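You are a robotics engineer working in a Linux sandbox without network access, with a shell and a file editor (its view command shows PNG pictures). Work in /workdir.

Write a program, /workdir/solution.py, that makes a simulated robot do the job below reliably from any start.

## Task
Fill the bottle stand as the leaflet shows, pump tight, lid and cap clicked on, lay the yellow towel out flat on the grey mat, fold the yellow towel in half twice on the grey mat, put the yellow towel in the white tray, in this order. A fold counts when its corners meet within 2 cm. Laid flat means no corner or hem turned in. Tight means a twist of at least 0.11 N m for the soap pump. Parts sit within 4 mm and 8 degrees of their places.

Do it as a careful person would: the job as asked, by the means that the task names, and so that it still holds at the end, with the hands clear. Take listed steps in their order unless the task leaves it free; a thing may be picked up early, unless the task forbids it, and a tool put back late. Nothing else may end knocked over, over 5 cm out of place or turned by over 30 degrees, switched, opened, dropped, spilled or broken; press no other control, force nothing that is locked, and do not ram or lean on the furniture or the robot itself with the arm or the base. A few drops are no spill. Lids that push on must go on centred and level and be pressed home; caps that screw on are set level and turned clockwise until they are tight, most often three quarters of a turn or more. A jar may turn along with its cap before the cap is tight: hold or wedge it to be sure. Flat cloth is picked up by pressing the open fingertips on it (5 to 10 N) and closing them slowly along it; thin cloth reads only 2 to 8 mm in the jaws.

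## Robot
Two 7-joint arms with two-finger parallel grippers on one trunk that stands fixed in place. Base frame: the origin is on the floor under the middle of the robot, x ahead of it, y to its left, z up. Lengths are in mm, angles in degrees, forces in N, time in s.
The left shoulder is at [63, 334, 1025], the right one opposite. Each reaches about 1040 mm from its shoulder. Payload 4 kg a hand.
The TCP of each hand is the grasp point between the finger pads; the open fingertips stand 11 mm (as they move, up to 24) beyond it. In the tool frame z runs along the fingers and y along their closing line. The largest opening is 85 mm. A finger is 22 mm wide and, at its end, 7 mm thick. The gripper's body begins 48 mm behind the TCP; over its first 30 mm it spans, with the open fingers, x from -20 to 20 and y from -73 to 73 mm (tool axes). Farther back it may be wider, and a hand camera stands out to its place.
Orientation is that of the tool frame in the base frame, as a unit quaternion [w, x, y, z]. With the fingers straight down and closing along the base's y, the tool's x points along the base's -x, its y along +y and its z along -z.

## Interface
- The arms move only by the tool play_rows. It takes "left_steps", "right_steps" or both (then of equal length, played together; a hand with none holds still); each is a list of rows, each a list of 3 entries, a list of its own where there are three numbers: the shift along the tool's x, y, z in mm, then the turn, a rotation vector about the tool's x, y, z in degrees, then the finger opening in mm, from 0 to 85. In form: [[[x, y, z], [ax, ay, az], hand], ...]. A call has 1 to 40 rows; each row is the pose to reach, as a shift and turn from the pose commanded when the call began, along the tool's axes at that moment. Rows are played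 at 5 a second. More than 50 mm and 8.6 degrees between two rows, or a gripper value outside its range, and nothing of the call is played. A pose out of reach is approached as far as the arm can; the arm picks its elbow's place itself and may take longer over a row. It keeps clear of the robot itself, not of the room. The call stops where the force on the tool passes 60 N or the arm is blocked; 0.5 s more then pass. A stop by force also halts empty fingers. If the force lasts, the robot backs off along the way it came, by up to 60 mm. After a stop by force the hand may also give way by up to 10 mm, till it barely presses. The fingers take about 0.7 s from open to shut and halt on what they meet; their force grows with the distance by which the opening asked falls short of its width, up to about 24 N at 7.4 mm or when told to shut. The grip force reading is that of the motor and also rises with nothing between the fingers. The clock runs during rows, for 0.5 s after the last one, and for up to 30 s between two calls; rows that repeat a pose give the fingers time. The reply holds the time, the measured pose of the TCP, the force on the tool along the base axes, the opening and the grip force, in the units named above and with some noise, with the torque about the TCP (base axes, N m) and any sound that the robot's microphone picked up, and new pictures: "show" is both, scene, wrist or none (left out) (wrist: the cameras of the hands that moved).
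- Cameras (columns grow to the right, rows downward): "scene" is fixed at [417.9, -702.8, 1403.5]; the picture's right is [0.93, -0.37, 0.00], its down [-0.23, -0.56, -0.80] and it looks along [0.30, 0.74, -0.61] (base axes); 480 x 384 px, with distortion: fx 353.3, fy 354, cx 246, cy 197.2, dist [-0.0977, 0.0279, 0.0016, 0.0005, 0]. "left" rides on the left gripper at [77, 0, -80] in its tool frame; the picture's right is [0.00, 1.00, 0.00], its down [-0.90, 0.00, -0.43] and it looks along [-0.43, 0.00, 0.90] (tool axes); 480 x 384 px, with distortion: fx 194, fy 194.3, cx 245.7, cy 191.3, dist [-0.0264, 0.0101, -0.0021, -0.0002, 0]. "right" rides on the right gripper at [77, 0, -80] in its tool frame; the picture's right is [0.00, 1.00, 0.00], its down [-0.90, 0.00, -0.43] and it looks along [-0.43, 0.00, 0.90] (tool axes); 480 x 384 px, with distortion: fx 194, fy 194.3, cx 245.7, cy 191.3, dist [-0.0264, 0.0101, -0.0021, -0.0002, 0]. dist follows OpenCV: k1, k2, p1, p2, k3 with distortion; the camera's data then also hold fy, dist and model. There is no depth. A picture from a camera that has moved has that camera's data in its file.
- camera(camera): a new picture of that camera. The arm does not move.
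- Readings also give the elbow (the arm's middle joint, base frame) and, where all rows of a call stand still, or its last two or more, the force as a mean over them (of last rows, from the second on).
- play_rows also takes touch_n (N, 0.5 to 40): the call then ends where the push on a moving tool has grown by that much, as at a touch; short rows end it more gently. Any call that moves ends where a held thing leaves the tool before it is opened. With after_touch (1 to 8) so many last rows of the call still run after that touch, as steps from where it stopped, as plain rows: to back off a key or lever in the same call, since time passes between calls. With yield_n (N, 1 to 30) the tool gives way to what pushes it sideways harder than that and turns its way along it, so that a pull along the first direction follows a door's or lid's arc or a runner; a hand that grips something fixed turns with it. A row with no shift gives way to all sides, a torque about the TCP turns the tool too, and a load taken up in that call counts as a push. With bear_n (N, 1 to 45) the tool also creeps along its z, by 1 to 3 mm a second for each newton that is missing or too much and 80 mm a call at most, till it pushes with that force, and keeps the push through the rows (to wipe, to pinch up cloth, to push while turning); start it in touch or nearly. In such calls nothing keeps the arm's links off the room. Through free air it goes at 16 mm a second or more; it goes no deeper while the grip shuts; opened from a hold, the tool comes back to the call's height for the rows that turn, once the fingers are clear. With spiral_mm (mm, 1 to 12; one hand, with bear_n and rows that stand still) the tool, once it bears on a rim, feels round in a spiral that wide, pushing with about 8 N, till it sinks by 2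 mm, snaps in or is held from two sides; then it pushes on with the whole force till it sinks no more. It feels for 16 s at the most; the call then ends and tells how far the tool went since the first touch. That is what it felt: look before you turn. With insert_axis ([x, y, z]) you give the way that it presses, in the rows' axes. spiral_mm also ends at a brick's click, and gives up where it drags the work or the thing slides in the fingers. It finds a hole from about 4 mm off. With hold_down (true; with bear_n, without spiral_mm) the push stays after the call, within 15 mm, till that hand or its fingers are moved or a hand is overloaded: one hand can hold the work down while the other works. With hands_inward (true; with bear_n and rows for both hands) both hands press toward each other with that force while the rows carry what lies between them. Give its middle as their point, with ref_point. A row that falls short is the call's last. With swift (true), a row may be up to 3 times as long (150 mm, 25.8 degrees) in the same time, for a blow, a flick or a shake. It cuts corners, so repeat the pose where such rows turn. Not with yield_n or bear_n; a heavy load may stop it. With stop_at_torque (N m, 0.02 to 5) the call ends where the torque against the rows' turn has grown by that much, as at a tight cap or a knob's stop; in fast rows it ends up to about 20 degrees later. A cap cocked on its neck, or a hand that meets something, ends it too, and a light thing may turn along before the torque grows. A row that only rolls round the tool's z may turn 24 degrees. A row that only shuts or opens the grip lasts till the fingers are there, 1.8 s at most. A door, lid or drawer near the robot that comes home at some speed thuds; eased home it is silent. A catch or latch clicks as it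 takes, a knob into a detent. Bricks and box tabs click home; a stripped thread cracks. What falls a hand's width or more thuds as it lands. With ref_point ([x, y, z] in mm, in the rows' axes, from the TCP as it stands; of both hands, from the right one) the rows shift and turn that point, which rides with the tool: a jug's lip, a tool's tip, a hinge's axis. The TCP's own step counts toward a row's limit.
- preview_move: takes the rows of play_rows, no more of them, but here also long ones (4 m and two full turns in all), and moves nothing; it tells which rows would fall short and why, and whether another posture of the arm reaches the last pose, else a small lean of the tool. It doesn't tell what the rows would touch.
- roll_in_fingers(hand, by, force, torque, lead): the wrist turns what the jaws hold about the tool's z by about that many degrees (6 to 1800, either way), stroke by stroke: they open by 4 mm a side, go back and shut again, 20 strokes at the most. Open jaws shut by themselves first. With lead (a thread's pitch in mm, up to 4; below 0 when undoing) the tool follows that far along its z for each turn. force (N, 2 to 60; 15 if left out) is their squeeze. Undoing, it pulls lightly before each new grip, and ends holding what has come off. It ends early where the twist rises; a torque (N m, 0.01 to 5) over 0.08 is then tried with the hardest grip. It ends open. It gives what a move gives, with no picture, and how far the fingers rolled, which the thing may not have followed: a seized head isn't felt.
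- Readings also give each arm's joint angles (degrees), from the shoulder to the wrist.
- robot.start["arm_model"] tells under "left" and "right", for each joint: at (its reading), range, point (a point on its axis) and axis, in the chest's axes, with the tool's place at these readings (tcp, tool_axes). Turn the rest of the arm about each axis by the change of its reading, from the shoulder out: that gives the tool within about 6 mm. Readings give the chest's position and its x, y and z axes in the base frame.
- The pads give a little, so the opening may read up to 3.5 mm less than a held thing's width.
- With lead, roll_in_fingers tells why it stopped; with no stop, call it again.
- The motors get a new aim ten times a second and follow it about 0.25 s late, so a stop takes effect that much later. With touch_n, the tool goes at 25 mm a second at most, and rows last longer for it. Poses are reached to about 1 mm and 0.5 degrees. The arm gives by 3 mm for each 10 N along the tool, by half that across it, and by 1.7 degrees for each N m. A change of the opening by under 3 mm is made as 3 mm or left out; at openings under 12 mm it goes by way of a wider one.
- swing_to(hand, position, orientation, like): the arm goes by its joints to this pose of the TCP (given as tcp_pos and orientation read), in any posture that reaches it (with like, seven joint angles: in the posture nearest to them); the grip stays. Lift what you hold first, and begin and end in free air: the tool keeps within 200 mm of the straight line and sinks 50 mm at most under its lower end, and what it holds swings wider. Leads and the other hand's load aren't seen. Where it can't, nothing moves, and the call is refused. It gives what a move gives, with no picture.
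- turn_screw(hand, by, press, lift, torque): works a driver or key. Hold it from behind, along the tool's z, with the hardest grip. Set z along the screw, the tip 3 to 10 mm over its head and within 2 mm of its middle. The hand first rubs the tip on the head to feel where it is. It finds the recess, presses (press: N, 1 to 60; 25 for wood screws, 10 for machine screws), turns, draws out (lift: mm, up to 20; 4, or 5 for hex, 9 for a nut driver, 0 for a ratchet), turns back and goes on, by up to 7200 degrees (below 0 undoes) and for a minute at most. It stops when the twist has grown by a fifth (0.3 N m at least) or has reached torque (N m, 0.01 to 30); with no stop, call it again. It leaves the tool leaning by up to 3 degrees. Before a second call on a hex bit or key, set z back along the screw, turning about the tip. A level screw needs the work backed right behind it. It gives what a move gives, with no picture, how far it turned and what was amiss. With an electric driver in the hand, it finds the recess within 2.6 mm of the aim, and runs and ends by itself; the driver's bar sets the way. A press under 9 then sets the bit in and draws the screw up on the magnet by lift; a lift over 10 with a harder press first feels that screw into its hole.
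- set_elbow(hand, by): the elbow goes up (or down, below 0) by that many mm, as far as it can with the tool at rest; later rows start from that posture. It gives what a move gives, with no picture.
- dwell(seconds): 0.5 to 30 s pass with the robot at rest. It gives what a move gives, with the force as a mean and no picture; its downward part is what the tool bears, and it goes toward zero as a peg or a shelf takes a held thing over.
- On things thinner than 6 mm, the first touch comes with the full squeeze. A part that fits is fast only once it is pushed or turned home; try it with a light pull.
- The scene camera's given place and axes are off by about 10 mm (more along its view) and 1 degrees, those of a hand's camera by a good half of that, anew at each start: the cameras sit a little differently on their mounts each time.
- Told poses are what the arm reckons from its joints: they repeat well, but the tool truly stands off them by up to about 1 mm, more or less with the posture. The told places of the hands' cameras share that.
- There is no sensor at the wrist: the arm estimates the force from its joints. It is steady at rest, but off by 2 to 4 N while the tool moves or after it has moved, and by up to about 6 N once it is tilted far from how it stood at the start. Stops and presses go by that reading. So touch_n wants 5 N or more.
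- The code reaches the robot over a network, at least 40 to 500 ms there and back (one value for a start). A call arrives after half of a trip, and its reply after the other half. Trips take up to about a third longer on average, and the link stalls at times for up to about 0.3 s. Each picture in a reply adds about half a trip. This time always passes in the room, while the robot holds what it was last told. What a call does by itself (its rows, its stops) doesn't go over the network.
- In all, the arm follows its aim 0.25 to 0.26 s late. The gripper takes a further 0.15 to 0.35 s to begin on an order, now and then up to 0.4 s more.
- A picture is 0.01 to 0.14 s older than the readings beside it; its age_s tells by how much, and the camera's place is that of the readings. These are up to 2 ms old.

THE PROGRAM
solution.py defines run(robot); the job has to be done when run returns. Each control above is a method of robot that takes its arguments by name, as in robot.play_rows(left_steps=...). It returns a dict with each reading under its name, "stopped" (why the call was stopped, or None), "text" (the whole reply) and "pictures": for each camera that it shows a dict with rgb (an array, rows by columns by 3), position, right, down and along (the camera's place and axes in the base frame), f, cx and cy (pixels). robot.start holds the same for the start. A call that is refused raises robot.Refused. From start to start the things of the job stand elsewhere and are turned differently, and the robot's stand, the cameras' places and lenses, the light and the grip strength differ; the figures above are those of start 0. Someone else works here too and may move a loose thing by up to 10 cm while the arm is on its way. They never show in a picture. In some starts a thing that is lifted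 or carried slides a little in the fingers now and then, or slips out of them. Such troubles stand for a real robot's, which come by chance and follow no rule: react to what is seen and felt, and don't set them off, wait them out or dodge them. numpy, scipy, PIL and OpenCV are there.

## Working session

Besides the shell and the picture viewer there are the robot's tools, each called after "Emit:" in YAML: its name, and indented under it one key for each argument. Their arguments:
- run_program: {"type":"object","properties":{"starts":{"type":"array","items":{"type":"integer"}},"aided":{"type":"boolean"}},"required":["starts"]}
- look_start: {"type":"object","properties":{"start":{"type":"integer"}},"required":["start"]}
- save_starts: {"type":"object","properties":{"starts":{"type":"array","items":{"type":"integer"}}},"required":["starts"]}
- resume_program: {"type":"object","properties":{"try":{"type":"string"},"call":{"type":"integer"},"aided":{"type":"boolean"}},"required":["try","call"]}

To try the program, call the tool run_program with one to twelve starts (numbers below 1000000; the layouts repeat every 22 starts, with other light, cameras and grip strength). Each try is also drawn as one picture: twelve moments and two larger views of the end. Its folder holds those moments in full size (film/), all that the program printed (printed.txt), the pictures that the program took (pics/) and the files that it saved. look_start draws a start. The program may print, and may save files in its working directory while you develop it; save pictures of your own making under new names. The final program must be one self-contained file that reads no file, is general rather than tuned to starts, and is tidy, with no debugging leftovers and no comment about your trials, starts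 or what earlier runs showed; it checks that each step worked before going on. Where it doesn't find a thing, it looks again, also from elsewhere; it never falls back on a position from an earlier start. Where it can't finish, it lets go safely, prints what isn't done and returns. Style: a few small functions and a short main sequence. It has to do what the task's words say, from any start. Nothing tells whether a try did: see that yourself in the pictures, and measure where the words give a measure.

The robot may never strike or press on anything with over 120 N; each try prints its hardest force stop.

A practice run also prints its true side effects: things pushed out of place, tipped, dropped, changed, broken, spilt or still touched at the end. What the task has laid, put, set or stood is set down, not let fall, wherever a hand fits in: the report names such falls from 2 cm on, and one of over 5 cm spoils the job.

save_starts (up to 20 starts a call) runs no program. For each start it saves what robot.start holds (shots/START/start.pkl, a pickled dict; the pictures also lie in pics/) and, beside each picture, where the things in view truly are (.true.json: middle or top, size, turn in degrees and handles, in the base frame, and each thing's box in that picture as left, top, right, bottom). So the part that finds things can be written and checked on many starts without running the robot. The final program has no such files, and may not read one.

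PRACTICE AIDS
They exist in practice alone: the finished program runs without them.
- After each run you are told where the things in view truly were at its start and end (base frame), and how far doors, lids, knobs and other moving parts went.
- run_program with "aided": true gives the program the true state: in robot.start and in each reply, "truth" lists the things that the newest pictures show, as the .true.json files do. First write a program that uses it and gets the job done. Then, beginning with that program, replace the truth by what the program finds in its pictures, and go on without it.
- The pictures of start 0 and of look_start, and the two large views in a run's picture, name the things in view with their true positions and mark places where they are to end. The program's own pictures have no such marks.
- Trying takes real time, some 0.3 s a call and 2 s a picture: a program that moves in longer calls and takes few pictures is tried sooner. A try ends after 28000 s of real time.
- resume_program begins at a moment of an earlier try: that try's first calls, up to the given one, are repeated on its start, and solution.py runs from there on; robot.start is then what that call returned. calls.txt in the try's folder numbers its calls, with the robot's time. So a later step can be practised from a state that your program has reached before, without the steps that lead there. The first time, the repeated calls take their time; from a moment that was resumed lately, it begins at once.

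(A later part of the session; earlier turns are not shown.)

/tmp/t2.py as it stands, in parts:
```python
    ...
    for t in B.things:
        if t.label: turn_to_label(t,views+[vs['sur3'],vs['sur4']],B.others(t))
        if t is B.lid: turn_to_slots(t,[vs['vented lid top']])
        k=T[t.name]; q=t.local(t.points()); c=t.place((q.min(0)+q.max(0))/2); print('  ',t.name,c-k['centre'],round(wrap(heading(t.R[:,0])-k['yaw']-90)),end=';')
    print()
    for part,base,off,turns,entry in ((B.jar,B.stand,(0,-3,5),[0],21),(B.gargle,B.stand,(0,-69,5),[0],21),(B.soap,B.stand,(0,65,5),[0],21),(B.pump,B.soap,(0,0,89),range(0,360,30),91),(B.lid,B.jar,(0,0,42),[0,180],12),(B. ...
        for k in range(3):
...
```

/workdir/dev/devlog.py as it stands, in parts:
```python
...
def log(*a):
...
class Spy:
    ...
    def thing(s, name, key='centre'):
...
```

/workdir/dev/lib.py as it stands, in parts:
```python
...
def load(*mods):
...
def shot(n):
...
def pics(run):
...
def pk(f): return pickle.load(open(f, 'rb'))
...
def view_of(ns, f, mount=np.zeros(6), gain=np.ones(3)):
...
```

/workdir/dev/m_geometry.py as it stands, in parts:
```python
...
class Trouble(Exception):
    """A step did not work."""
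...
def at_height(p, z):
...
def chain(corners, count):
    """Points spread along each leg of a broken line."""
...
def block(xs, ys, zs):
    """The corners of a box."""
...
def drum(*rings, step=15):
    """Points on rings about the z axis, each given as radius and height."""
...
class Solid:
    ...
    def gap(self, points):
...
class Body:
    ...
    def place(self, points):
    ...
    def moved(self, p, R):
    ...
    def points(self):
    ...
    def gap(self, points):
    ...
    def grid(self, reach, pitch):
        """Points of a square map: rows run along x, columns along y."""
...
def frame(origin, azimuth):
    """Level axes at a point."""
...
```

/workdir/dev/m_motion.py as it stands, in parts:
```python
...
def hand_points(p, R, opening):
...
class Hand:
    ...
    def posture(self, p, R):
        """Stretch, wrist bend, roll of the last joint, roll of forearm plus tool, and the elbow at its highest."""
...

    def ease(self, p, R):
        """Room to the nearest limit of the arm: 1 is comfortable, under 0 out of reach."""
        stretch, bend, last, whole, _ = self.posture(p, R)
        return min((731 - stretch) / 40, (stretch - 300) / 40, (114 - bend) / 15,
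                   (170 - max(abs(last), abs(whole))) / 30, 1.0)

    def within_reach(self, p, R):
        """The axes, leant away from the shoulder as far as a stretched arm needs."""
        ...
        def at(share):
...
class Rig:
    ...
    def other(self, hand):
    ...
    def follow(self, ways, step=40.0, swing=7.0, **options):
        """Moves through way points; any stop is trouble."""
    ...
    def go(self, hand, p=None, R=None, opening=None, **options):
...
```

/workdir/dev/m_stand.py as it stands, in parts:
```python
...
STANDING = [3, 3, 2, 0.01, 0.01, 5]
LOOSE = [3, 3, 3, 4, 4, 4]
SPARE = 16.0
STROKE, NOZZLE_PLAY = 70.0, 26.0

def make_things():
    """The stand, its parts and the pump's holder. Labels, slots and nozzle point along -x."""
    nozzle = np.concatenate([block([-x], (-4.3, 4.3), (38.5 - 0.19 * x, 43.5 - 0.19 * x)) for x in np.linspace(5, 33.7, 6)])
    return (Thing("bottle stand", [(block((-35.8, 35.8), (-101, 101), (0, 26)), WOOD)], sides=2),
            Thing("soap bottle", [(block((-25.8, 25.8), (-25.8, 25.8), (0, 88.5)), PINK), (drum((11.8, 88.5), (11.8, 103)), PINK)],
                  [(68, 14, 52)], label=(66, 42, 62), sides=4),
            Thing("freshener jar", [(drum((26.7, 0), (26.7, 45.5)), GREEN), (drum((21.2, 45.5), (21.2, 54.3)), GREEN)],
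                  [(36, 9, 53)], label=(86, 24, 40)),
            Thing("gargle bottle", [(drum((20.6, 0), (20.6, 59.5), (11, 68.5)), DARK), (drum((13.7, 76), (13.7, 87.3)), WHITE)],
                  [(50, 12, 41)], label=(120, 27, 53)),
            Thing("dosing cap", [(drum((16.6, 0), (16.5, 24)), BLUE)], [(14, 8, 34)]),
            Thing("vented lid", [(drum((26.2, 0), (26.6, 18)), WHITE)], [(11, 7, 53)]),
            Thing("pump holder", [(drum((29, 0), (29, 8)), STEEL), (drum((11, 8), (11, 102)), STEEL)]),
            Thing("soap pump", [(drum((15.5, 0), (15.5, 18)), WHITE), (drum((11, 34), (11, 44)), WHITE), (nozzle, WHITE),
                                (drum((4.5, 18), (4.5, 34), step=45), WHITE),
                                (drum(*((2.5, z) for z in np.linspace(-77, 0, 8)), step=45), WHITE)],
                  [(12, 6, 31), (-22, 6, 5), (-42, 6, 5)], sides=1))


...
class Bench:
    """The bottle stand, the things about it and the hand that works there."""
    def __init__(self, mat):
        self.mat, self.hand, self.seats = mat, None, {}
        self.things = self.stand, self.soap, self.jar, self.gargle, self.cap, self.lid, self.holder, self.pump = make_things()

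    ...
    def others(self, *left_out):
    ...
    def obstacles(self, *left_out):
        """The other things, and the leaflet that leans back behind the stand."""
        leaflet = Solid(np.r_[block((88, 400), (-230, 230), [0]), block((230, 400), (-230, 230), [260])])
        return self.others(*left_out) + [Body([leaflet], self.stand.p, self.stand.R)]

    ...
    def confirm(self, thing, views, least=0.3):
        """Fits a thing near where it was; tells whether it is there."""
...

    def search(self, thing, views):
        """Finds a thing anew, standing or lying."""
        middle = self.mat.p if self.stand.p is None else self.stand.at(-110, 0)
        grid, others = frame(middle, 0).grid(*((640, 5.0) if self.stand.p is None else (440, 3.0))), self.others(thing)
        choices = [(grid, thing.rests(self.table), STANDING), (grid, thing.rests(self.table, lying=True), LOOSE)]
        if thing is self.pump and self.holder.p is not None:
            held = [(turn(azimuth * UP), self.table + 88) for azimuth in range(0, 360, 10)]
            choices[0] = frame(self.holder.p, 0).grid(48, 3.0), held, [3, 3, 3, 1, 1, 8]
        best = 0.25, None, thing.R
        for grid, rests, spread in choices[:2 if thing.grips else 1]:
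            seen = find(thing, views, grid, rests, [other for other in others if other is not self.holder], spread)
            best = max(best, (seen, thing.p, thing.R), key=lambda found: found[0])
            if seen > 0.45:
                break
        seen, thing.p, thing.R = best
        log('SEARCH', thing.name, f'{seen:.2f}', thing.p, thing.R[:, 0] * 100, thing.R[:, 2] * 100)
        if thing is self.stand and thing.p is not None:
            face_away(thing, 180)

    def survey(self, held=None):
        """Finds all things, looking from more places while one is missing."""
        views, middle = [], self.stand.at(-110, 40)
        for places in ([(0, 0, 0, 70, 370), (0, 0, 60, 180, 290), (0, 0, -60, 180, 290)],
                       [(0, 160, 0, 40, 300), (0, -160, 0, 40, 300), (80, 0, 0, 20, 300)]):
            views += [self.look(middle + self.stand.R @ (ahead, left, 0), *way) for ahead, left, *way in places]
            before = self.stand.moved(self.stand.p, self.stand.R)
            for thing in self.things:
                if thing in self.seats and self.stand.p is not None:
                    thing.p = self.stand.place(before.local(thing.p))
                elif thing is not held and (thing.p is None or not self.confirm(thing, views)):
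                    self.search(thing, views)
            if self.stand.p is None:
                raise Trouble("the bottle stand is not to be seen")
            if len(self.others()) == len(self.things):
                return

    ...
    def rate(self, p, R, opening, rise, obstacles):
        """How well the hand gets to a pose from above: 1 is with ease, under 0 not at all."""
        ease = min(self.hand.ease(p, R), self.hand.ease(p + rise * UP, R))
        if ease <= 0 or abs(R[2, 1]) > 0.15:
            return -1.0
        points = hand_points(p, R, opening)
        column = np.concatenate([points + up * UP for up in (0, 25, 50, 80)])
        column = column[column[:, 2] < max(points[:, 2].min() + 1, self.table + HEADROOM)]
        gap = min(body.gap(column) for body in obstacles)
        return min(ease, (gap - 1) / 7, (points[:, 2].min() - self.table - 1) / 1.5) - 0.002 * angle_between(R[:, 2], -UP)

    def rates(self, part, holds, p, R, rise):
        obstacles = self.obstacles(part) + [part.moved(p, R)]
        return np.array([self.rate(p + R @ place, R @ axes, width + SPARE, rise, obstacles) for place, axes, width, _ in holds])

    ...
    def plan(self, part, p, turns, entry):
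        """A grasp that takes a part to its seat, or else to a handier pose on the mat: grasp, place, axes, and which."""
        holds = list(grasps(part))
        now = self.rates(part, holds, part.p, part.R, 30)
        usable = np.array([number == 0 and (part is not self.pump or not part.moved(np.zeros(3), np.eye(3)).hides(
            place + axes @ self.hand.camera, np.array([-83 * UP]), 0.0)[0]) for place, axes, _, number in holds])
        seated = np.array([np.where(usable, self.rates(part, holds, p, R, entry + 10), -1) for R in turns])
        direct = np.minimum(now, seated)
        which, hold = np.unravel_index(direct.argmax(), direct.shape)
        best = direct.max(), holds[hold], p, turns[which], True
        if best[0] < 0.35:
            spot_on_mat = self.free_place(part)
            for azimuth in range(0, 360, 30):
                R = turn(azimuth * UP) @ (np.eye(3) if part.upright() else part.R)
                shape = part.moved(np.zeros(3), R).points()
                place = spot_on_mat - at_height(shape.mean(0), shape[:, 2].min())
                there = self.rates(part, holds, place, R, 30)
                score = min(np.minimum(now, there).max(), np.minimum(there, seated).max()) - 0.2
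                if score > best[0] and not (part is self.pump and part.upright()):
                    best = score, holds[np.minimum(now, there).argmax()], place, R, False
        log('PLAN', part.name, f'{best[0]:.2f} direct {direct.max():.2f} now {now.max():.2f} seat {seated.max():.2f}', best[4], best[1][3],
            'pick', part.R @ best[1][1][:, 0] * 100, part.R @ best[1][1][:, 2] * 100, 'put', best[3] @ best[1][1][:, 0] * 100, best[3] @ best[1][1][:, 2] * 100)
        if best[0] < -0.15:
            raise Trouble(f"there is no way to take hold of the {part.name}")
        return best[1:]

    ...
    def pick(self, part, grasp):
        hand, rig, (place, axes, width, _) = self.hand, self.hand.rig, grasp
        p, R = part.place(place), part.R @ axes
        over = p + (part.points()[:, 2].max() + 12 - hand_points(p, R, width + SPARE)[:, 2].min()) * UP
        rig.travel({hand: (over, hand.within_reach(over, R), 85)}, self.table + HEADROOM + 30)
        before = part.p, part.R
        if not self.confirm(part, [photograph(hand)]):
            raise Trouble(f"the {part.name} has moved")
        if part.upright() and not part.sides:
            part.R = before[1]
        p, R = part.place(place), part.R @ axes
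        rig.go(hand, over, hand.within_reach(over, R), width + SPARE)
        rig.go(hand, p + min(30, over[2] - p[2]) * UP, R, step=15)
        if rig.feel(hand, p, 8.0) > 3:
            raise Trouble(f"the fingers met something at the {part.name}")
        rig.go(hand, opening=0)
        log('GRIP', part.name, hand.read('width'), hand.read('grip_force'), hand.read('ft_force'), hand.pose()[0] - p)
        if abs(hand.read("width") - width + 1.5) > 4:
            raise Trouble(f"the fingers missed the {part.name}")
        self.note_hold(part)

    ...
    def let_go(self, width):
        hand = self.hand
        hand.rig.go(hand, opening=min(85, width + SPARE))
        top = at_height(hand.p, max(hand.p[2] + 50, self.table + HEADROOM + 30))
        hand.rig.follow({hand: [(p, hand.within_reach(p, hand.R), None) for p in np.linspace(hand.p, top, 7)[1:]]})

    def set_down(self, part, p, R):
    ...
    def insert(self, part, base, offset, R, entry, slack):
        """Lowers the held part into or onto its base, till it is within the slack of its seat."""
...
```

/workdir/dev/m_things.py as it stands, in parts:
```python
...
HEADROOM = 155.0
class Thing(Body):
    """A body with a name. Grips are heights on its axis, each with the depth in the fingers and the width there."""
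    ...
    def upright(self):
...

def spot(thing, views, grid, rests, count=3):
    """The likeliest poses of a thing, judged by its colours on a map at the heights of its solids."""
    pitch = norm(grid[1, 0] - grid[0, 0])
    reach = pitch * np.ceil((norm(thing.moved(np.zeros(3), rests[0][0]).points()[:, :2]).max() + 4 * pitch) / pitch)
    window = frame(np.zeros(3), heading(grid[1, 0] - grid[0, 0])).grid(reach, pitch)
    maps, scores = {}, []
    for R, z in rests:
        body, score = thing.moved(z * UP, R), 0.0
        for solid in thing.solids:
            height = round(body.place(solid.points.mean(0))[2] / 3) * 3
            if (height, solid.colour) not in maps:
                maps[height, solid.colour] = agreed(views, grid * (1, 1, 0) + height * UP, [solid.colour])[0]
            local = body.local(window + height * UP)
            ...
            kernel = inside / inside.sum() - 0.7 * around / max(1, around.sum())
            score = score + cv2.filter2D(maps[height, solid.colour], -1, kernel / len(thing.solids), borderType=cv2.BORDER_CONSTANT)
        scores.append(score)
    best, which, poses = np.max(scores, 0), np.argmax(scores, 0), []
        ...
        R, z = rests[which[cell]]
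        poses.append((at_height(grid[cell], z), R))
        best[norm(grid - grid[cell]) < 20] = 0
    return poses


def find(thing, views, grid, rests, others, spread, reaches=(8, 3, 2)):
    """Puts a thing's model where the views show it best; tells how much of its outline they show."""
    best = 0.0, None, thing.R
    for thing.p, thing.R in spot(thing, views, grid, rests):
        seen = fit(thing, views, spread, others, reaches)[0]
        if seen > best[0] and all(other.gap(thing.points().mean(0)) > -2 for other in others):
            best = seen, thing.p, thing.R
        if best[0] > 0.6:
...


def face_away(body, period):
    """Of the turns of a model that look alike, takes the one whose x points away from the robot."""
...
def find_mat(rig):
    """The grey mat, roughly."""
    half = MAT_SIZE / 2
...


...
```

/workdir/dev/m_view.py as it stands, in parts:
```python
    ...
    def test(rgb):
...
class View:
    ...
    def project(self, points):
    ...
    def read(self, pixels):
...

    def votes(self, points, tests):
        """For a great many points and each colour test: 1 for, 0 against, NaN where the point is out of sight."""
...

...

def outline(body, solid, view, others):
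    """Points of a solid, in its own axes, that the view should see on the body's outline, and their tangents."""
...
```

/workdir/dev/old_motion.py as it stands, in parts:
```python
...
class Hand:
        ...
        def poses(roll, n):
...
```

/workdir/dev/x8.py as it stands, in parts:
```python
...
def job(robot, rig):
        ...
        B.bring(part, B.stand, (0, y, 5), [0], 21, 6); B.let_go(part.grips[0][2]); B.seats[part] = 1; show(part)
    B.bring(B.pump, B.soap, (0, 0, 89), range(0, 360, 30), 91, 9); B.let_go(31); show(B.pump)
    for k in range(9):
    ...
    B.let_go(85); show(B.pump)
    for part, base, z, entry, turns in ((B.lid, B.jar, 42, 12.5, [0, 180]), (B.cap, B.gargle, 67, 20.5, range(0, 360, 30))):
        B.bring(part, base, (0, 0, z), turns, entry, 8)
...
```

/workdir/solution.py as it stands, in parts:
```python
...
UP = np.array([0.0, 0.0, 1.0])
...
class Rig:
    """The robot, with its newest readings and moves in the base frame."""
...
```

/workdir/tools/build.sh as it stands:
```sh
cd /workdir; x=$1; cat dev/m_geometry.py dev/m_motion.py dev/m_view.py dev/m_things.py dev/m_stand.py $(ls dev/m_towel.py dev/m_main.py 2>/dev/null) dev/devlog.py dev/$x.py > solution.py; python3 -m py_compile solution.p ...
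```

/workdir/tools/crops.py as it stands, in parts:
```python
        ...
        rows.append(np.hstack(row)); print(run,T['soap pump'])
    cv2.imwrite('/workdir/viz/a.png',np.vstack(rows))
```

```bash
cd /workdir; python3 - <<'E'
s=open('/workdir/dev/m_stand.py').read()
s=s.replace("self.rates(part, holds, p, R, entry + 10), -1)","self.rates(part, holds, p + 5 * UP, R, entry + 5), -1)")
s=s.replace("""        ease = min(self.hand.ease(p, R), self.hand.ease(p + rise * UP, R))
""","""        ease = min(min(self.hand.ease(q, R), self.hand.posture(q, R)[1] / 25) for q in (p, p + rise * UP))
""")
open('/workdir/dev/m_stand.py','w').write(s)
s=open('/workdir/dev/m_view.py').read()
a=s.index('    def votes('); b=s.index('def outline(')
s=s[:a]+'''    @lru_cache(64)
    def mask(self, test):
        """The picture as 1 where it has a colour, 0 where it has not, and NaN on the fingers and at its border."""
        mask = test(self.rgb).astype(np.float32)
        for solid in self.fingers.solids if self.fingers else []:
            hull = cv2.convexHull(self.project(self.fingers.place(solid.points)).astype(np.int32))
            cv2.fillConvexPoly(mask, hull, float("nan"))
        return mask

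    def votes(self, grid, test):
        """The mask on a map of points."""
        coarse = self.project(grid[::4, ::4]).astype(np.float32)
        rows, columns = np.indices(grid.shape[:2], np.float32) / 4
        pixels = cv2.remap(coarse, columns, rows, cv2.INTER_LINEAR, borderMode=cv2.BORDER_REPLICATE)
        return cv2.remap(self.mask(test), pixels, None, cv2.INTER_NEAREST, borderValue=float("nan"))


def agreed(views, grid, test):
    """The share of the views that see a colour at each point of a map."""
    votes = np.array([view.votes(grid, test) for view in views])
    return (votes > 0).sum(0, np.float32) / np.maximum(np.isfinite(votes).sum(0, np.float32), min(2, len(views)))


'''+s[b:]
open('/workdir/dev/m_view.py','w').write(s)
s=open('/workdir/dev/m_things.py').read()
s=s.replace("agreed(views, grid * (1, 1, 0) + height * UP, [solid.colour])[0]","agreed(views, grid * (1, 1, 0) + height * UP, solid.colour)")
open('/workdir/dev/m_things.py','w').write(s)
E
sed -i 's/^        k=T\[t.name\]; q=/        if t.p is None: print("MISSING",t.name); continue\n        k=T[t.name]; q=/; s/^    for part,base,off/    if B.pump.p is not None:\n      for part,base,off/' /tmp/t2.py
python3 -m cProfile -s cumtime /tmp/t2.py 2>&1 | cut -c1-170 | grep -v "SEARCH [bdfgv]" | head -120 | grep -v "^ *$" | awk '/cumulative/{f=1} !f||n++<22'
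```

```text
013_start0
   SEARCH soap bottle 0.70 [667.2 530.7 741.3] [16.7 98.6  0. ] [ -0.  -0. 100.]
   SEARCH pump holder 0.53 [656.4 411.3 740.8] [100.    1.3   0. ] [ -0.  -0. 100.]
   SEARCH soap pump 0.80 [657.5 446.8 764.6] [-53.3  79.4  29.3] [-83.2 -55.5  -1.1]
time 12.180190324783325
   bottle stand [ 0.9  1.8 -0.8] 0;   soap bottle [0.2 1.7 1.8] -1;   freshener jar [ 1.   0.6 -0. ] -2;   gargle bottle [ 1.6  1.1 -0.1] 2;   dosing cap [1.7 0.7 0.5] -2
   PLAN freshener jar 0.96 direct 0.96 now 0.96 seat 0.96 True 0 pick [-67.6  71.6  17.4] [-11.9  12.6 -98.5] put [ 49.5 -85.1  17.4] [  8.7 -15.  -98.5]
   PLAN gargle bottle 0.96 direct 0.96 now 0.98 seat 0.96 True 0 pick [ 79.6  58.  -17.4] [-14.  -10.2 -98.5] put [-69.4 -69.8 -17.4] [ 12.2  12.3 -98.5]
   PLAN soap bottle 0.89 direct 0.89 now 1.00 seat 0.89 True 0 pick [ 97.1 -16.4  17.4] [ 17.1  -2.9 -98.5] put [98.5  0.3 17.4] [ 17.4   0.1 -98.5]
   PLAN soap pump -0.45 direct -1.00 now 1.00 seat -0.25 False 1 pick [83.2 55.5  1.1] [   0.9    0.6 -100. ] put [83.2 55.5  1.1] [   0.9    0.6 -100. ]
there is no way to take hold of the soap pump
   PLAN vented lid 0.98 direct 0.98 now 0.98 seat 0.98 True 0 pick [-73.4  65.6  17.4] [-12.9  11.6 -98.5] put [49.  85.4 17.4] [  8.6  15.1 -98.5]
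   PLAN dosing cap 0.98 direct 0.98 now 1.00 seat 0.98 True 0 pick [ -1.   98.5 -17.4] [  0.2 -17.4 -98.5] put [-49.5  85.1 -17.4] [  8.7 -15.  -98.5]
   t 3.9
013_start4
   SEARCH soap bottle 0.74 [672.  493.9 739.6] [100.   -3.1   0. ] [ -0.   0. 100.]
   SEARCH pump holder 0.25 None [100.   0.   0.] [  0.   0. 100.]
   SEARCH soap pump 0.56 [632.6 407.4 827. ] [ 85.5 -51.8   0. ] [ -0.  -0. 100.]
time 13.044149398803711
   bottle stand [ 2.4 -0.1 -1. ] 0;   soap bottle [ 1.  -1.1  0.1] -1;   freshener jar [-0.2 -1.1  0.2] 1;   gargle bottle [ 0.6 -0.5 -1.1] -84;   dosing cap [ 0.8  0.3 -
   soap pump [ 0.8  0.1 -0.5] -8;
   PLAN freshener jar 0.96 direct 0.96 now 0.96 seat 0.96 True 0 pick [-31.8 -93.2  17.4] [ -5.6 -16.4 -98.5] put [ 69.4 -69.8  17.4] [ 12.2 -12.3 -98.5]
   PLAN gargle bottle 0.96 direct 0.96 now 0.98 seat 0.96 True 0 pick [ 57.8  79.8 -17.4] [-10.2 -14.1 -98.5] put [-69.4  69.8 -17.4] [ 12.2 -12.3 -98.5]
   PLAN soap bottle 0.89 direct 0.89 now 1.00 seat 0.89 True 0 pick [98.4 -3.1 17.4] [ 17.4  -0.5 -98.5] put [98.5 -0.3 17.4] [ 17.4  -0.  -98.5]
   PLAN soap pump 0.96 direct 0.96 now 0.99 seat 0.96 True 0 pick [ 80.4 -48.7 -34.2] [-29.3  17.7 -94. ] put [-47.2 -81.2 -34.2] [ 17.2  29.6 -94. ]
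   PLAN vented lid 0.98 direct 0.98 now 0.98 seat 0.98 True 0 pick [-60.4  77.8  17.4] [-10.7  13.7 -98.5] put [49.5 85.1 17.4] [  8.7  15.  -98.5]
   PLAN dosing cap 0.98 direct 0.98 now 1.00 seat 0.98 True 0 pick [ 19.9  96.4 -17.4] [ -3.5 -17.  -98.5] put [-69.4  69.8 -17.4] [ 12.2 -12.3 -98.5]
   t 3.6
013_start13
   SEARCH soap bottle 0.79 [733.7 568.1 741. ] [29.1 95.7  0. ] [ -0.  -0. 100.]
   SEARCH pump holder 0.63 [673.9 356.6 739. ] [100.    0.8   0. ] [ -0.  -0. 100.]
   SEARCH soap pump 0.77 [648.9 394.3 753.6] [ 90.6 -33.8  25.6] [34.9 93.7  0.3]
time 11.43189549446106
   bottle stand [2.3 2.  0.4] 0;   soap bottle [0.7 2.1 1.5] -90;   freshener jar [0.8 2.7 0.1] 0;   gargle bottle [ 1.1  1.  -2.6] -1;   dosing cap [ 1.4  2.6 -1.2] -23;
   PLAN freshener jar 0.96 direct 0.96 now 0.96 seat 0.96 True 0 pick [45.8 87.2 17.4] [  8.1  15.4 -98.5] put [69.7 69.6 17.4] [ 12.3  12.3 -98.5]
   PLAN gargle bottle 0.96 direct 0.96 now 0.98 seat 0.96 True 0 pick [62.6 76.1 17.4] [ 11.   13.4 -98.5] put [69.7 69.6 17.4] [ 12.3  12.3 -98.5]
   PLAN soap bottle 0.69 direct 0.02 now 0.98 seat 0.89 False 0 pick [-27.4 -89.9 -34.2] [ 10.   32.7 -94. ] put [  0.   94.  -34.2] [ -0.  -34.2 -94. ]
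   PLAN soap bottle 0.89 direct 0.89 now 1.00 seat 0.89 True 0 pick [98.5  0.  17.4] [ 17.4  -0.  -98.5] put [98.5 -0.  17.4] [ 17.4  -0.  -98.5]
   PLAN soap pump -0.36 direct -0.36 now 0.93 seat -0.30 True 0 pick [-27.5 -74.1  61.3] [-21.4 -57.5 -79. ] put [-43.4  43.7 -78.8] [ 55.6 -55.9 -61.6]
there is no way to take hold of the soap pump
   PLAN vented lid 0.98 direct 0.98 now 0.98 seat 0.98 True 0 pick [  5.   98.4 -17.4] [ -0.9 -17.3 -98.5] put [-49.3 -85.3 -17.4] [  8.7  15.  -98.5]
   PLAN dosing cap 0.98 direct 0.98 now 1.00 seat 0.98 True 0 pick [-69.   70.3 -17.4] [ 12.2 -12.4 -98.5] put [-69.6  69.7 -17.4] [ 12.3 -12.3 -98.5]
   t 3.8
013_start18
   SEARCH soap bottle 0.79 [ 872.3 -208.   740.4] [93.2 36.2  0. ] [ -0.  -0. 100.]
   SEARCH pump holder 0.70 [ 680.9 -192.5  740.7] [88.4 46.7  0. ] [ -0.  -0. 100.]
   SEARCH soap pump 0.79 [ 656.  -106.5  757.4] [65.8 71.6 23.3] [-73.7  67.6   0.4]
time 11.73818039894104
   bottle stand [ 2.3  0.2 -0.7] 0;         12448535 function calls (12237716 primitive calls) in 78.834 seconds
   Ordered by: cumulative time
   ncalls  tottime  percall  cumtime  percall filename:lineno(function)
    528/1    0.005    0.000   78.834   78.834 {built-in method builtins.exec}
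        1    0.005    0.005   78.834   78.834 t2.py:1(<module>)
       32    0.002    0.000   48.394    1.512 sol:761(search)
       35    0.004    0.000   48.079    1.374 sol:600(find)
       35    0.433    0.012   38.030    1.087 sol:572(spot)
     2192   32.171    0.015   32.171    0.015 {filter2D}
       19    0.007    0.000   28.789    1.515 sol:835(plan)
      143    0.108    0.001   28.152    0.197 sol:824(rates)
    14260    0.667    0.000   27.968    0.002 sol:813(rate)
239320/46801    0.238    0.000   27.078    0.001 {built-in method builtins.min}
   169517    6.122    0.000   15.020    0.000 sol:110(gap)
    81012    0.093    0.000   14.489    0.000 sol:141(gap)
   238321    0.256    0.000   14.266    0.000 sol:142(<genexpr>)
    84616    0.067    0.000   14.257    0.000 sol:821(<genexpr>)
    42780    0.082    0.000   12.450    0.000 sol:815(<genexpr>)
    57040    2.068    0.000   12.212    0.000 sol:224(posture)
   888053   11.236    0.000   11.236    0.000 {method 'reduce' of 'numpy.ufunc' objects}
       55    0.016    0.000   10.034    0.182 sol:487(fit)
   191091    0.162    0.000    9.091    0.000 {method 'max' of 'numpy.ndarray' objects}
   191326    0.085    0.000    8.929    0.000 _methods.py:41(_amax)
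```

```bash
cd /workdir; python3 - <<'E'
s=open('/workdir/dev/m_stand.py').read()
s=s.replace("""        column = np.concatenate([points + up * UP for up in (0, 25, 50, 80)])
""","""        column = np.concatenate([points - back * R[:, 2] + up * UP for back, up in ((0, 0), (18, 0), (RUN_IN, 0), (RUN_IN, 25), (RUN_IN, 55))])
""")
s=s.replace("SPARE = 16.0\n","SPARE, RUN_IN = 16.0, 36.0\n")
s=s.replace("""        ease = min(min(self.hand.ease(q, R), self.hand.posture(q, R)[1] / 25) for q in (p, p + rise * UP))
        if ease <= 0 or abs(R[2, 1]) > 0.15:
            return -1.0
""","""        ease = -1 if abs(R[2, 1]) > 0.15 else min(self.hand.ease(q, R, 25) for q in (p, p + rise * UP))
        if ease <= 0:
            return -1.0
""")
s=s.replace("return min(ease, (gap - 1) / 7, (points[:, 2].min() - self.table - 1) / 1.5) - 0.002","return min(0.8, 2 * ease, (gap - 1) / 7, (points[:, 2].min() - self.table - 1) / 1.5) - 0.002")
s=s.replace("obstacles = self.obstacles(part) + [part.moved(p, R)]","obstacles = [body for body in self.obstacles(part) if body.gap(p) < 200] + [part.moved(p, R)]")
a=s.index("    def search("); b=s.index("    def survey(")
s=s[:a]+'''    def search(self, thing, views):
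        """Finds a thing anew, standing or lying."""
        middle = self.mat.p if self.stand.p is None else self.stand.at(-110, 0)
        grid = frame(middle, 0).grid(*((640, 5.0) if self.stand.p is None else (400, 4.0)))
        choices = [(thing.rests(self.table), STANDING), (thing.rests(self.table, lying=True), LOOSE)][:2 if thing.grips else 1]
        if thing is self.pump:
            choices = [choices[1], (thing.rests(self.table + 10), [3, 3, 3, 1, 1, 8])]
        best = 0.25, None, thing.R
        for rests, spread in choices:
            seen = find(thing, views, grid, rests, self.others(thing, self.holder), spread)
            best = max(best, (seen, thing.p, thing.R), key=lambda found: found[0])
            if seen > 0.45:
                break
        seen, thing.p, thing.R = best
        log('SEARCH', thing.name, f'{seen:.2f}', thing.p, thing.R[:, 0] * 100, thing.R[:, 2] * 100)
        if thing is self.stand and thing.p is not None:
            face_away(thing, 180)

'''+s[b:]
s=s.replace("""                elif thing is not held and""","""                elif thing is self.holder and self.pump not in self.seats and self.pump.p is not None and self.pump.upright():
                    thing.p = at_height(self.pump.p, self.table)
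                elif thing is not held and""").replace("def survey(self, held=None)","def survey(self)").replace("elif thing is not held and (thing.p is None or not self.confirm(thing, views)):","elif thing.p is None or not self.confirm(thing, views):")
h='''            Thing("pump holder", [(drum((29, 0), (29, 8)), STEEL), (drum((11, 8), (11, 102)), STEEL)]),
'''
s=s.replace(h,'').replace("[(12, 6, 31), (-22, 6, 5), (-42, 6, 5)], sides=1))\n","[(12, 6, 31), (-22, 6, 5), (-42, 6, 5)], sides=1),\n"+h.rstrip(',\n')+")\n")
s=s.replace("self.lid, self.holder, self.pump = make","self.lid, self.pump, self.holder = make")
s=s.replace("""        over = p + (part.points()[:, 2].max() + 12 - hand_points(p, R, width + SPARE)[:, 2].min()) * UP
""","""        start = p - RUN_IN * R[:, 2]
        over = start + max(0, part.points()[:, 2].max() + 12 - hand_points(start, R, width + SPARE)[:, 2].min()) * UP
""")
s=s.replace("""        rig.go(hand, over, hand.within_reach(over, R), width + SPARE)
        rig.go(hand, p + min(30, over[2] - p[2]) * UP, R, step=15)
""","""        start = p - RUN_IN * R[:, 2]
        rig.follow({hand: [(q, hand.within_reach(q, R), width + SPARE) for q in (over, over, at_height(start, over[2]), start)]}, step=15)
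        rig.go(hand, start, R)
""")
s=s.replace("""        top = at_height(hand.p, max(hand.p[2] + 50, self.table + HEADROOM + 30))
        hand.rig.follow({hand: [(p, hand.within_reach(p, hand.R), None) for p in np.linspace(hand.p, top, 7)[1:]]})
""","""        clear = hand.p - RUN_IN * hand.R[:, 2]
        way = chain([hand.p, clear, at_height(clear, max(clear[2] + 20, self.table + HEADROOM + 30))], 4)
        hand.rig.follow({hand: [(p, hand.within_reach(p, hand.R), None) for p in way]})
""")
open('/workdir/dev/m_stand.py','w').write(s)
s=open('/workdir/dev/m_motion.py').read()
s=s.replace('''    def ease(self, p, R):
        """Room to the nearest limit of the arm: 1 is comfortable, under 0 out of reach."""''','''    def ease(self, p, R, least_bend=0.0):
        """Room to the nearest limit of the arm: 1 is comfortable, under 0 out of reach."""''')
s=s.replace("(114 - bend) / 15,\n","(114 - bend) / 15, 1 + (bend - least_bend) / 20,\n")
open('/workdir/dev/m_motion.py','w').write(s)
s=open('/workdir/dev/m_things.py').read()
s=s.replace("""            score = score + cv2.filter2D(maps[height, solid.colour], -1, kernel / len(thing.solids), borderType=cv2.BORDER_CONSTANT)
""","""            score = score + correlate(maps[height, solid.colour], kernel) / len(thing.solids)
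""")
s=s.replace('''def spot(thing''','''def correlate(image, kernel):
    """Slides a centred kernel, of which only a part may be filled, over a map."""
    middle = len(kernel) // 2
    rows, columns = (slice(min(middle, used.min()), max(middle, used.max()) + 1) for used in np.nonzero(kernel))
    return cv2.filter2D(image.astype(np.float32), -1, kernel[rows, columns].astype(np.float32),
                        anchor=(middle - columns.start, middle - rows.start), borderType=cv2.BORDER_CONSTANT)


def spot(thing''')
open('/workdir/dev/m_things.py','w').write(s)
E
sed -i 's/(0,0,67),range(0,360,30)/(0,0,67),range(0,360,90)/; s/(0,0,89),range(0,360,30)/(0,0,89),range(0,360,15)/' /tmp/t2.py; sed -i 's/20.5, range(0, 360, 30)/20.5, range(0, 360, 90)/; s/(0, 0, 89), range(0, 360, 30)/(0, 0, 89), range(0, 360, 15)/' dev/x8.py
python3 /tmp/t2.py 2>&1 | cut -c1-150 | grep -E "pump|time|start| t |Err|line" | grep -v "bottle stand"
```

```text
013_start0
   SEARCH soap pump 0.25 None [100.   0.   0.] [  0.   0. 100.]
   SEARCH pump holder 0.53 [656.4 411.4 740.6] [100.    0.1   0. ] [ -0.  -0. 100.]
time 8.599812269210815
   pump holder [1.4 1.4 0.6] 0;
013_start4
   SEARCH soap pump 0.55 [632.9 407.7 827.2] [ 84.9 -52.9   0.9] [ -1.9  -1.3 100. ]
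   SEARCH pump holder 0.25 None [100.   0.   0.] [  0.   0. 100.]
time 8.795099020004272
   PLAN soap pump 0.78 direct 0.78 now 0.80 seat 0.78 True 0 pick [-46.   87.1 -17.1] [ 10.1 -14.  -98.5] put [-95.1  25.8 -17.4] [ 16.8  -4.5 -98.5]
013_start13
   SEARCH soap pump 0.77 [648.9 394.3 753.6] [ 90.6 -33.8  25.6] [34.9 93.7  0.3]
   SEARCH pump holder 0.73 [673.9 356.7 739.3] [97.6 21.8  0. ] [ -0.  -0. 100.]
time 5.876528739929199
   PLAN soap pump 0.59 direct 0.59 now 0.76 seat 0.61 True 0 pick [-30.3 -81.3  49.7] [-17.3 -46.6 -86.8] put [-24.9  43.4 -86.6] [ 43.1 -75.1 -50. ]
   t 1.9
013_start18
   SEARCH soap pump 0.79 [ 656.  -106.4  757.2] [66.5 72.5 17.9] [-73.7  67.6   0. ]
   SEARCH pump holder 0.69 [ 680.9 -192.5  740.7] [88.6 46.4  0. ] [ -0.  -0. 100.]
time 6.196733474731445
  File "/tmp/t2.py", line 16, in <module>
KeyError: 'sur3'
```

```bash
cd /workdir; cat > /tmp/t4.py <<'E'
import sys,time; sys.path.insert(0,'/workdir/dev')
from lib import *
ns=load('geometry','motion','view','things','stand'); ns['log']=lambda *a:None; globals().update(ns)
CAL=pk('/workdir/runs/013_cal.pkl')
for run,cam in (('013_start0','left'),('013_start13','left')):
    P=pics(run); T=pk(f'/workdir/runs/{run}/T.pkl'); s,_=shot(int(run.split('start')[1])); rig=Rig(types.SimpleNamespace(start=s))
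    vs={k[1]:view_of(ns,f,*CAL[run,cam]) for k,f in P.items() if k[0]==cam}
    m=T['grey mat']; B=Bench(frame(m['top'],m['yaw']+90)); B.hand=getattr(rig,cam)
    B.search(B.stand,[v for k,v in vs.items() if k.startswith('cal')])
    views=[vs[f'sur{k}'] for k in range(3)]
    for t in B.things[1:6]: B.search(t,views)
    t=B.pump; grid=frame(B.stand.at(-110,0),0).grid(400,4.)
    print([(z,R[:,0]*100) for R,z in t.rests(740,True)[:2]])
    for fl in (740,748):
        for p,R in spot(t,views,grid,t.rests(fl,True),6):
            t.p,t.R=p,R; s=fit(t,views,LOOSE,B.others(t),(8,3,2))[0]; print(fl,p,R[:,2]*100,R[:,0]*100,'->',round(s,2),t.p)
    if run=='013_start0': cv2.imwrite('/workdir/viz/a.png',np.hstack([255*agreed(views,grid+z*UP-grid[0,0,2]*UP,WHITE) for z in (756,765)]).repeat(3,0).repeat(3,1).astype(np.uint8))
E
python3 /tmp/t4.py
```

```text
[(np.float64(755.5), array([ -0. , -96.6,  25.9])), (np.float64(755.5), array([-0. , 96.6, 25.9]))]
740 [618.9 622.5 755.5] [34.2 94.   0. ] [-90.8  33.   25.9] -> 0.19 [617.9 621.5 767.9]
740 [882.9 470.5 755.5] [ 34.2 -94.    0. ] [-90.8 -33.   25.9] -> 0.22 [881.2 468.5 751.1]
740 [646.9 650.5 755.5] [-94.  -34.2   0. ] [-33.   90.8  25.9] -> 0.15 [650.9 641.6 755.1]
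740 [898.9 482.5 755.5] [ 34.2 -94.    0. ] [90.8 33.  25.9] -> 0.12 [892.1 482.7 755.9]
740 [650.9 622.5 755.5] [-50.   86.6   0. ] [83.7 48.3 25.9] -> 0.14 [647.2 630.7 751.6]
740 [898.9 442.5 755.5] [34.2 94.   0. ] [ 90.8 -33.   25.9] -> 0.11 [898.3 438.7 754.4]
748 [654.9 446.5 763.5] [-86.6 -50.    0. ] [-48.3  83.7  25.9] -> 0.8 [657.4 446.8 764.6]
748 [874.9 474.5 763.5] [ 34.2 -94.    0. ] [-90.8 -33.   25.9] -> 0.14 [882.9 474.5 754.3]
748 [618.9 618.5 763.5] [34.2 94.   0. ] [-90.8  33.   25.9] -> 0.16 [616.9 617.4 760.2]
748 [654.9 626.5 763.5] [-76.6  64.3   0. ] [62.1 74.  25.9] -> 0.13 [652.2 624.7 763.3]
748 [610.9 642.5 763.5] [100.   0.   0.] [-0.  96.6 25.9] -> 0.12 [613.6 645.7 749.8]
748 [890.9 486.5 763.5] [ 34.2 -94.    0. ] [90.8 33.  25.9] -> 0.14 [882.  489.5 762.7]
[(np.float64(755.5), array([ -0. , -96.6,  25.9])), (np.float64(755.5), array([-0. , 96.6, 25.9]))]
740 [648.3 395.1 755.5] [34.2 94.   0. ] [ 90.8 -33.   25.9] -> 0.77 [648.9 394.3 753.6]
740 [916.3 463.1 755.5] [ 17.4 -98.5   0. ] [-95.1 -16.8  25.9] -> 0.16 [913.3 463.5 754.8]
740 [912.3 483.1 755.5] [-17.4  98.5   0. ] [-95.1 -16.8  25.9] -> 0.13 [907.2 483.  755.2]
740 [540.3 383.1 755.5] [17.4 98.5  0. ] [ 95.1 -16.8  25.9] -> 0.16 [533.  385.7 750.5]
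740 [924.3 439.1 755.5] [34.2 94.   0. ] [ 90.8 -33.   25.9] -> 0.1 [924.6 435.1 754. ]
740 [520.3 419.1 755.5] [ 94.  -34.2   0. ] [33.  90.8 25.9] -> 0.12 [517.3 418.9 762.5]
748 [648.3 395.1 763.5] [34.2 94.   0. ] [ 90.8 -33.   25.9] -> 0.81 [648.9 394.3 753.6]
748 [904.3 475.1 763.5] [ 34.2 -94.    0. ] [-90.8 -33.   25.9] -> 0.16 [903.7 472.8 762.5]
748 [920.3 459.1 763.5] [34.2 94.   0. ] [ 90.8 -33.   25.9] -> 0.12 [919.8 457.1 758.7]
748 [524.3 423.1 763.5] [ 86.6 -50.    0. ] [48.3 83.7 25.9] -> 0.11 [519.5 421.6 764. ]
748 [520.3 391.1 763.5] [94.  34.2  0. ] [ 33.  -90.8  25.9] -> 0.12 [517.3 395.3 763.4]
748 [916.3 439.1 763.5] [34.2 94.   0. ] [ 90.8 -33.   25.9] -> 0.07 [916.2 440.5 763.5]
```

View /workdir/viz/a.png

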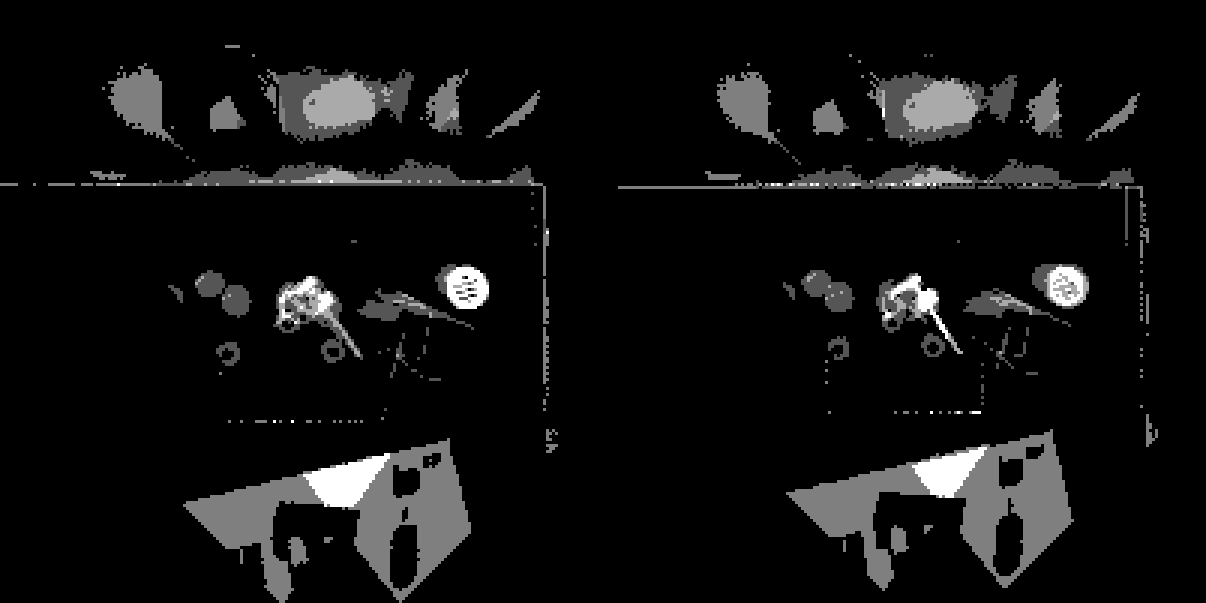

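```bash
cd /workdir; python3 - <<'E'
s=open('/workdir/dev/m_things.py').read()
s=s.replace("def spot(thing, views, grid, rests, count=3):","def spot(thing, views, grid, rests, others, count=4):")
s=s.replace("""        poses.append((at_height(grid[cell], z), R))
""","""        middle = thing.moved(at_height(grid[cell], z), R).place(thing.solids[0].points.mean(0))
        if all(other.gap(middle) > 0 for other in others):
            poses.append((at_height(grid[cell], z), R))
""")
s=s.replace("spot(thing, views, grid, rests):\n        seen","spot(thing, views, grid, rests, others):\n        seen")
s=s.replace("if seen > best[0] and all(other.gap(thing.points().mean(0)) > -2 for other in others):","if seen > best[0]:")
open('/workdir/dev/m_things.py','w').write(s)
s=open('/workdir/dev/m_stand.py').read()
s=s.replace("thing.rests(self.table, lying=True)","thing.rests(self.table + 5, lying=True)")
s=s.replace("find(thing, views, grid, rests, self.others(thing, self.holder), spread)","find(thing, views, grid, rests, [] if thing is self.stand else self.obstacles(thing, self.holder), spread)")
s=s.replace("""                if thing in self.seats and self.stand.p is not None:""","""                if self.stand.p is None:
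                    raise Trouble("the bottle stand is not to be seen")
                if thing in self.seats:""").replace("""            if self.stand.p is None:
                raise Trouble("the bottle stand is not to be seen")
            if len(""","            if len(")
s=s.replace("block((88, 400), (-230, 230), [0])","block((88, 400), (-230, 230), [0])")
open('/workdir/dev/m_stand.py','w').write(s)
E
sed -i "s/views+\[vs\['sur3'\],vs\['sur4'\]\]/list(vs.values())/" /tmp/t2.py
python3 /tmp/t2.py 2>&1 | cut -c1-250 | grep -E "pump|time|start| t |Err|line|soap b.*direct|array" ; sh tools/build.sh x8
```

```text
013_start0
   SEARCH soap pump 0.80 [657.4 446.8 764.6] [-53.5  79.6  28.2] [-83.2 -55.5  -1.1]
   SEARCH pump holder 0.63 [656.4 411.3 740.7] [100.    0.2   0. ] [ -0.  -0. 100.]
time 5.777565002441406
   bottle stand [ 0.9  1.8 -0.8] 0;   soap bottle [0.2 1.6 1.8] -1;   freshener jar [ 1.   0.6 -0. ] -2;   gargle bottle [ 1.6  1.1 -0.1] -4;   dosing cap [1.7 0.7 0.5] -21;   vented lid [0.6 1.3 0.1] 179;   soap pump [ 1.   1.7 -0.8] -172;   pump ho
   PLAN soap bottle 0.78 direct 0.78 now 0.80 seat 0.78 True 0 pick [ 97.1 -16.3  17.4] [ 17.1  -2.9 -98.5] put [98.5  0.3 17.4] [ 17.4   0.1 -98.5]
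   PLAN soap pump 0.47 direct -1.00 now 0.80 seat 0.67 False 1 pick [-83.2 -55.5  -1.1] [   0.9    0.6 -100. ] put [-83.2 -55.5  -1.1] [   0.9    0.6 -100. ]
   t 2.8
   PLAN soap pump 0.67 direct 0.67 now 0.80 seat 0.67 True 0 pick [65.  43.3 62.4] [ 51.9  34.7 -78.1] put [-32.2  52.5 -78.8] [ 41.2 -67.2 -61.6]
   t 1.8
013_start4
   SEARCH soap pump 0.55 [632.9 407.7 827.2] [ 84.9 -52.9   0.9] [ -1.9  -1.3 100. ]
   SEARCH pump holder 0.25 None [100.   0.   0.] [  0.   0. 100.]
time 9.503662586212158
   bottle stand [ 2.4 -0.1 -1. ] 0;   soap bottle [ 1.  -1.1  0.1] -1;   freshener jar [-0.2 -1.1  0.2] 1;   gargle bottle [ 0.6 -0.5 -1.1] 0;   dosing cap [ 0.8  0.3 -1.2] -52;   vented lid [ 1.1 -0.2 -0.7] 179;   soap pump [ 1.5  0.7 -0.4] -9;MISSI
   PLAN soap bottle 0.78 direct 0.78 now 0.80 seat 0.78 True 0 pick [98.4 -3.1 17.4] [ 17.4  -0.5 -98.5] put [98.5 -0.3 17.4] [ 17.4  -0.  -98.5]
   PLAN soap pump 0.78 direct 0.78 now 0.80 seat 0.78 True 0 pick [-46.   87.1 -17.1] [ 10.1 -14.  -98.5] put [-95.1  25.8 -17.4] [ 16.8  -4.5 -98.5]
013_start13
   SEARCH soap pump 0.78 [648.9 394.2 753.6] [ 90.5 -33.8  25.9] [34.9 93.7  0.3]
   SEARCH pump holder 0.73 [673.9 356.7 739.3] [97.6 21.8  0. ] [ -0.  -0. 100.]
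time 5.829318523406982
   bottle stand [2.3 2.  0.4] 0;   soap bottle [0.8 2.1 1.4] -90;   freshener jar [0.7 2.6 0.2] 2;   gargle bottle [ 1.1  1.  -2.6] 1;   dosing cap [ 1.3  2.6 -1.2] -22;   vented lid [ 1.4  2.1 -1. ] 1;   soap pump [ 2.   1.9 -0.8] 90;   pump holder 
   PLAN soap bottle 0.58 direct 0.03 now 0.78 seat 0.78 False 0 pick [-28.8 -94.2 -17.4] [  5.1  16.6 -98.5] put [  0.   98.5 -17.4] [ -0.  -17.4 -98.5]
   PLAN soap bottle 0.78 direct 0.78 now 0.80 seat 0.78 True 0 pick [98.5  0.  17.4] [ 17.4  -0.  -98.5] put [98.5 -0.  17.4] [ 17.4  -0.  -98.5]
   PLAN soap pump 0.59 direct 0.59 now 0.76 seat 0.61 True 0 pick [-30.3 -81.3  49.8] [-17.4 -46.7 -86.7] put [-25.   43.3 -86.6] [ 43.3 -75.  -50. ]
   t 1.9
013_start18
   SEARCH soap pump 0.79 [ 656.1 -106.5  757.4] [67.3 73.3 10.2] [-73.7  67.6   0.3]
   SEARCH pump holder 0.69 [ 680.9 -192.5  740.7] [88.6 46.4  0. ] [ -0.  -0. 100.]
time 6.201896905899048
   bottle stand [ 2.3  0.2 -0.7] 0;   soap bottle [2.3 0.1 0.9] 0;   freshener jar [ 0.9 -0.7  0.7] 3;   gargle bottle [ 1.9 -0.7 -0.3] -2;   dosing cap [ 1.8 -0.8  0. ] 87;   vented lid [ 1.5 -0.7  0.9] 0;   soap pump [ 0.1 -0.3  4.4] 89;   pump hol
   PLAN soap bottle 0.54 direct -1.00 now 0.74 seat 0.76 False 0 pick [79.  30.7 53. ] [ 49.4  19.2 -84.8] put [ -0.  -84.8  53. ] [ -0.  -53.  -84.8]
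   PLAN soap bottle 0.76 direct 0.76 now 0.80 seat 0.76 True 0 pick [94.   0.  34.2] [ 34.2  -0.  -94. ] put [ 66.4 -66.5  34.2] [ 24.1 -24.2 -94. ]
   PLAN soap pump 0.55 direct 0.55 now 0.80 seat 0.55 True 0 pick [ 68.4 -62.7  37.2] [ 27.4 -25.2 -92.8] put [-15.4 -34.2 -92.7] [ 38.1  84.5 -37.5]
   t 1.7
   t 1.6
(array([ 693.8, -128.5,  920.1]), array([[ 0.2, -1. ,  0.1],
1091 solution.py
```

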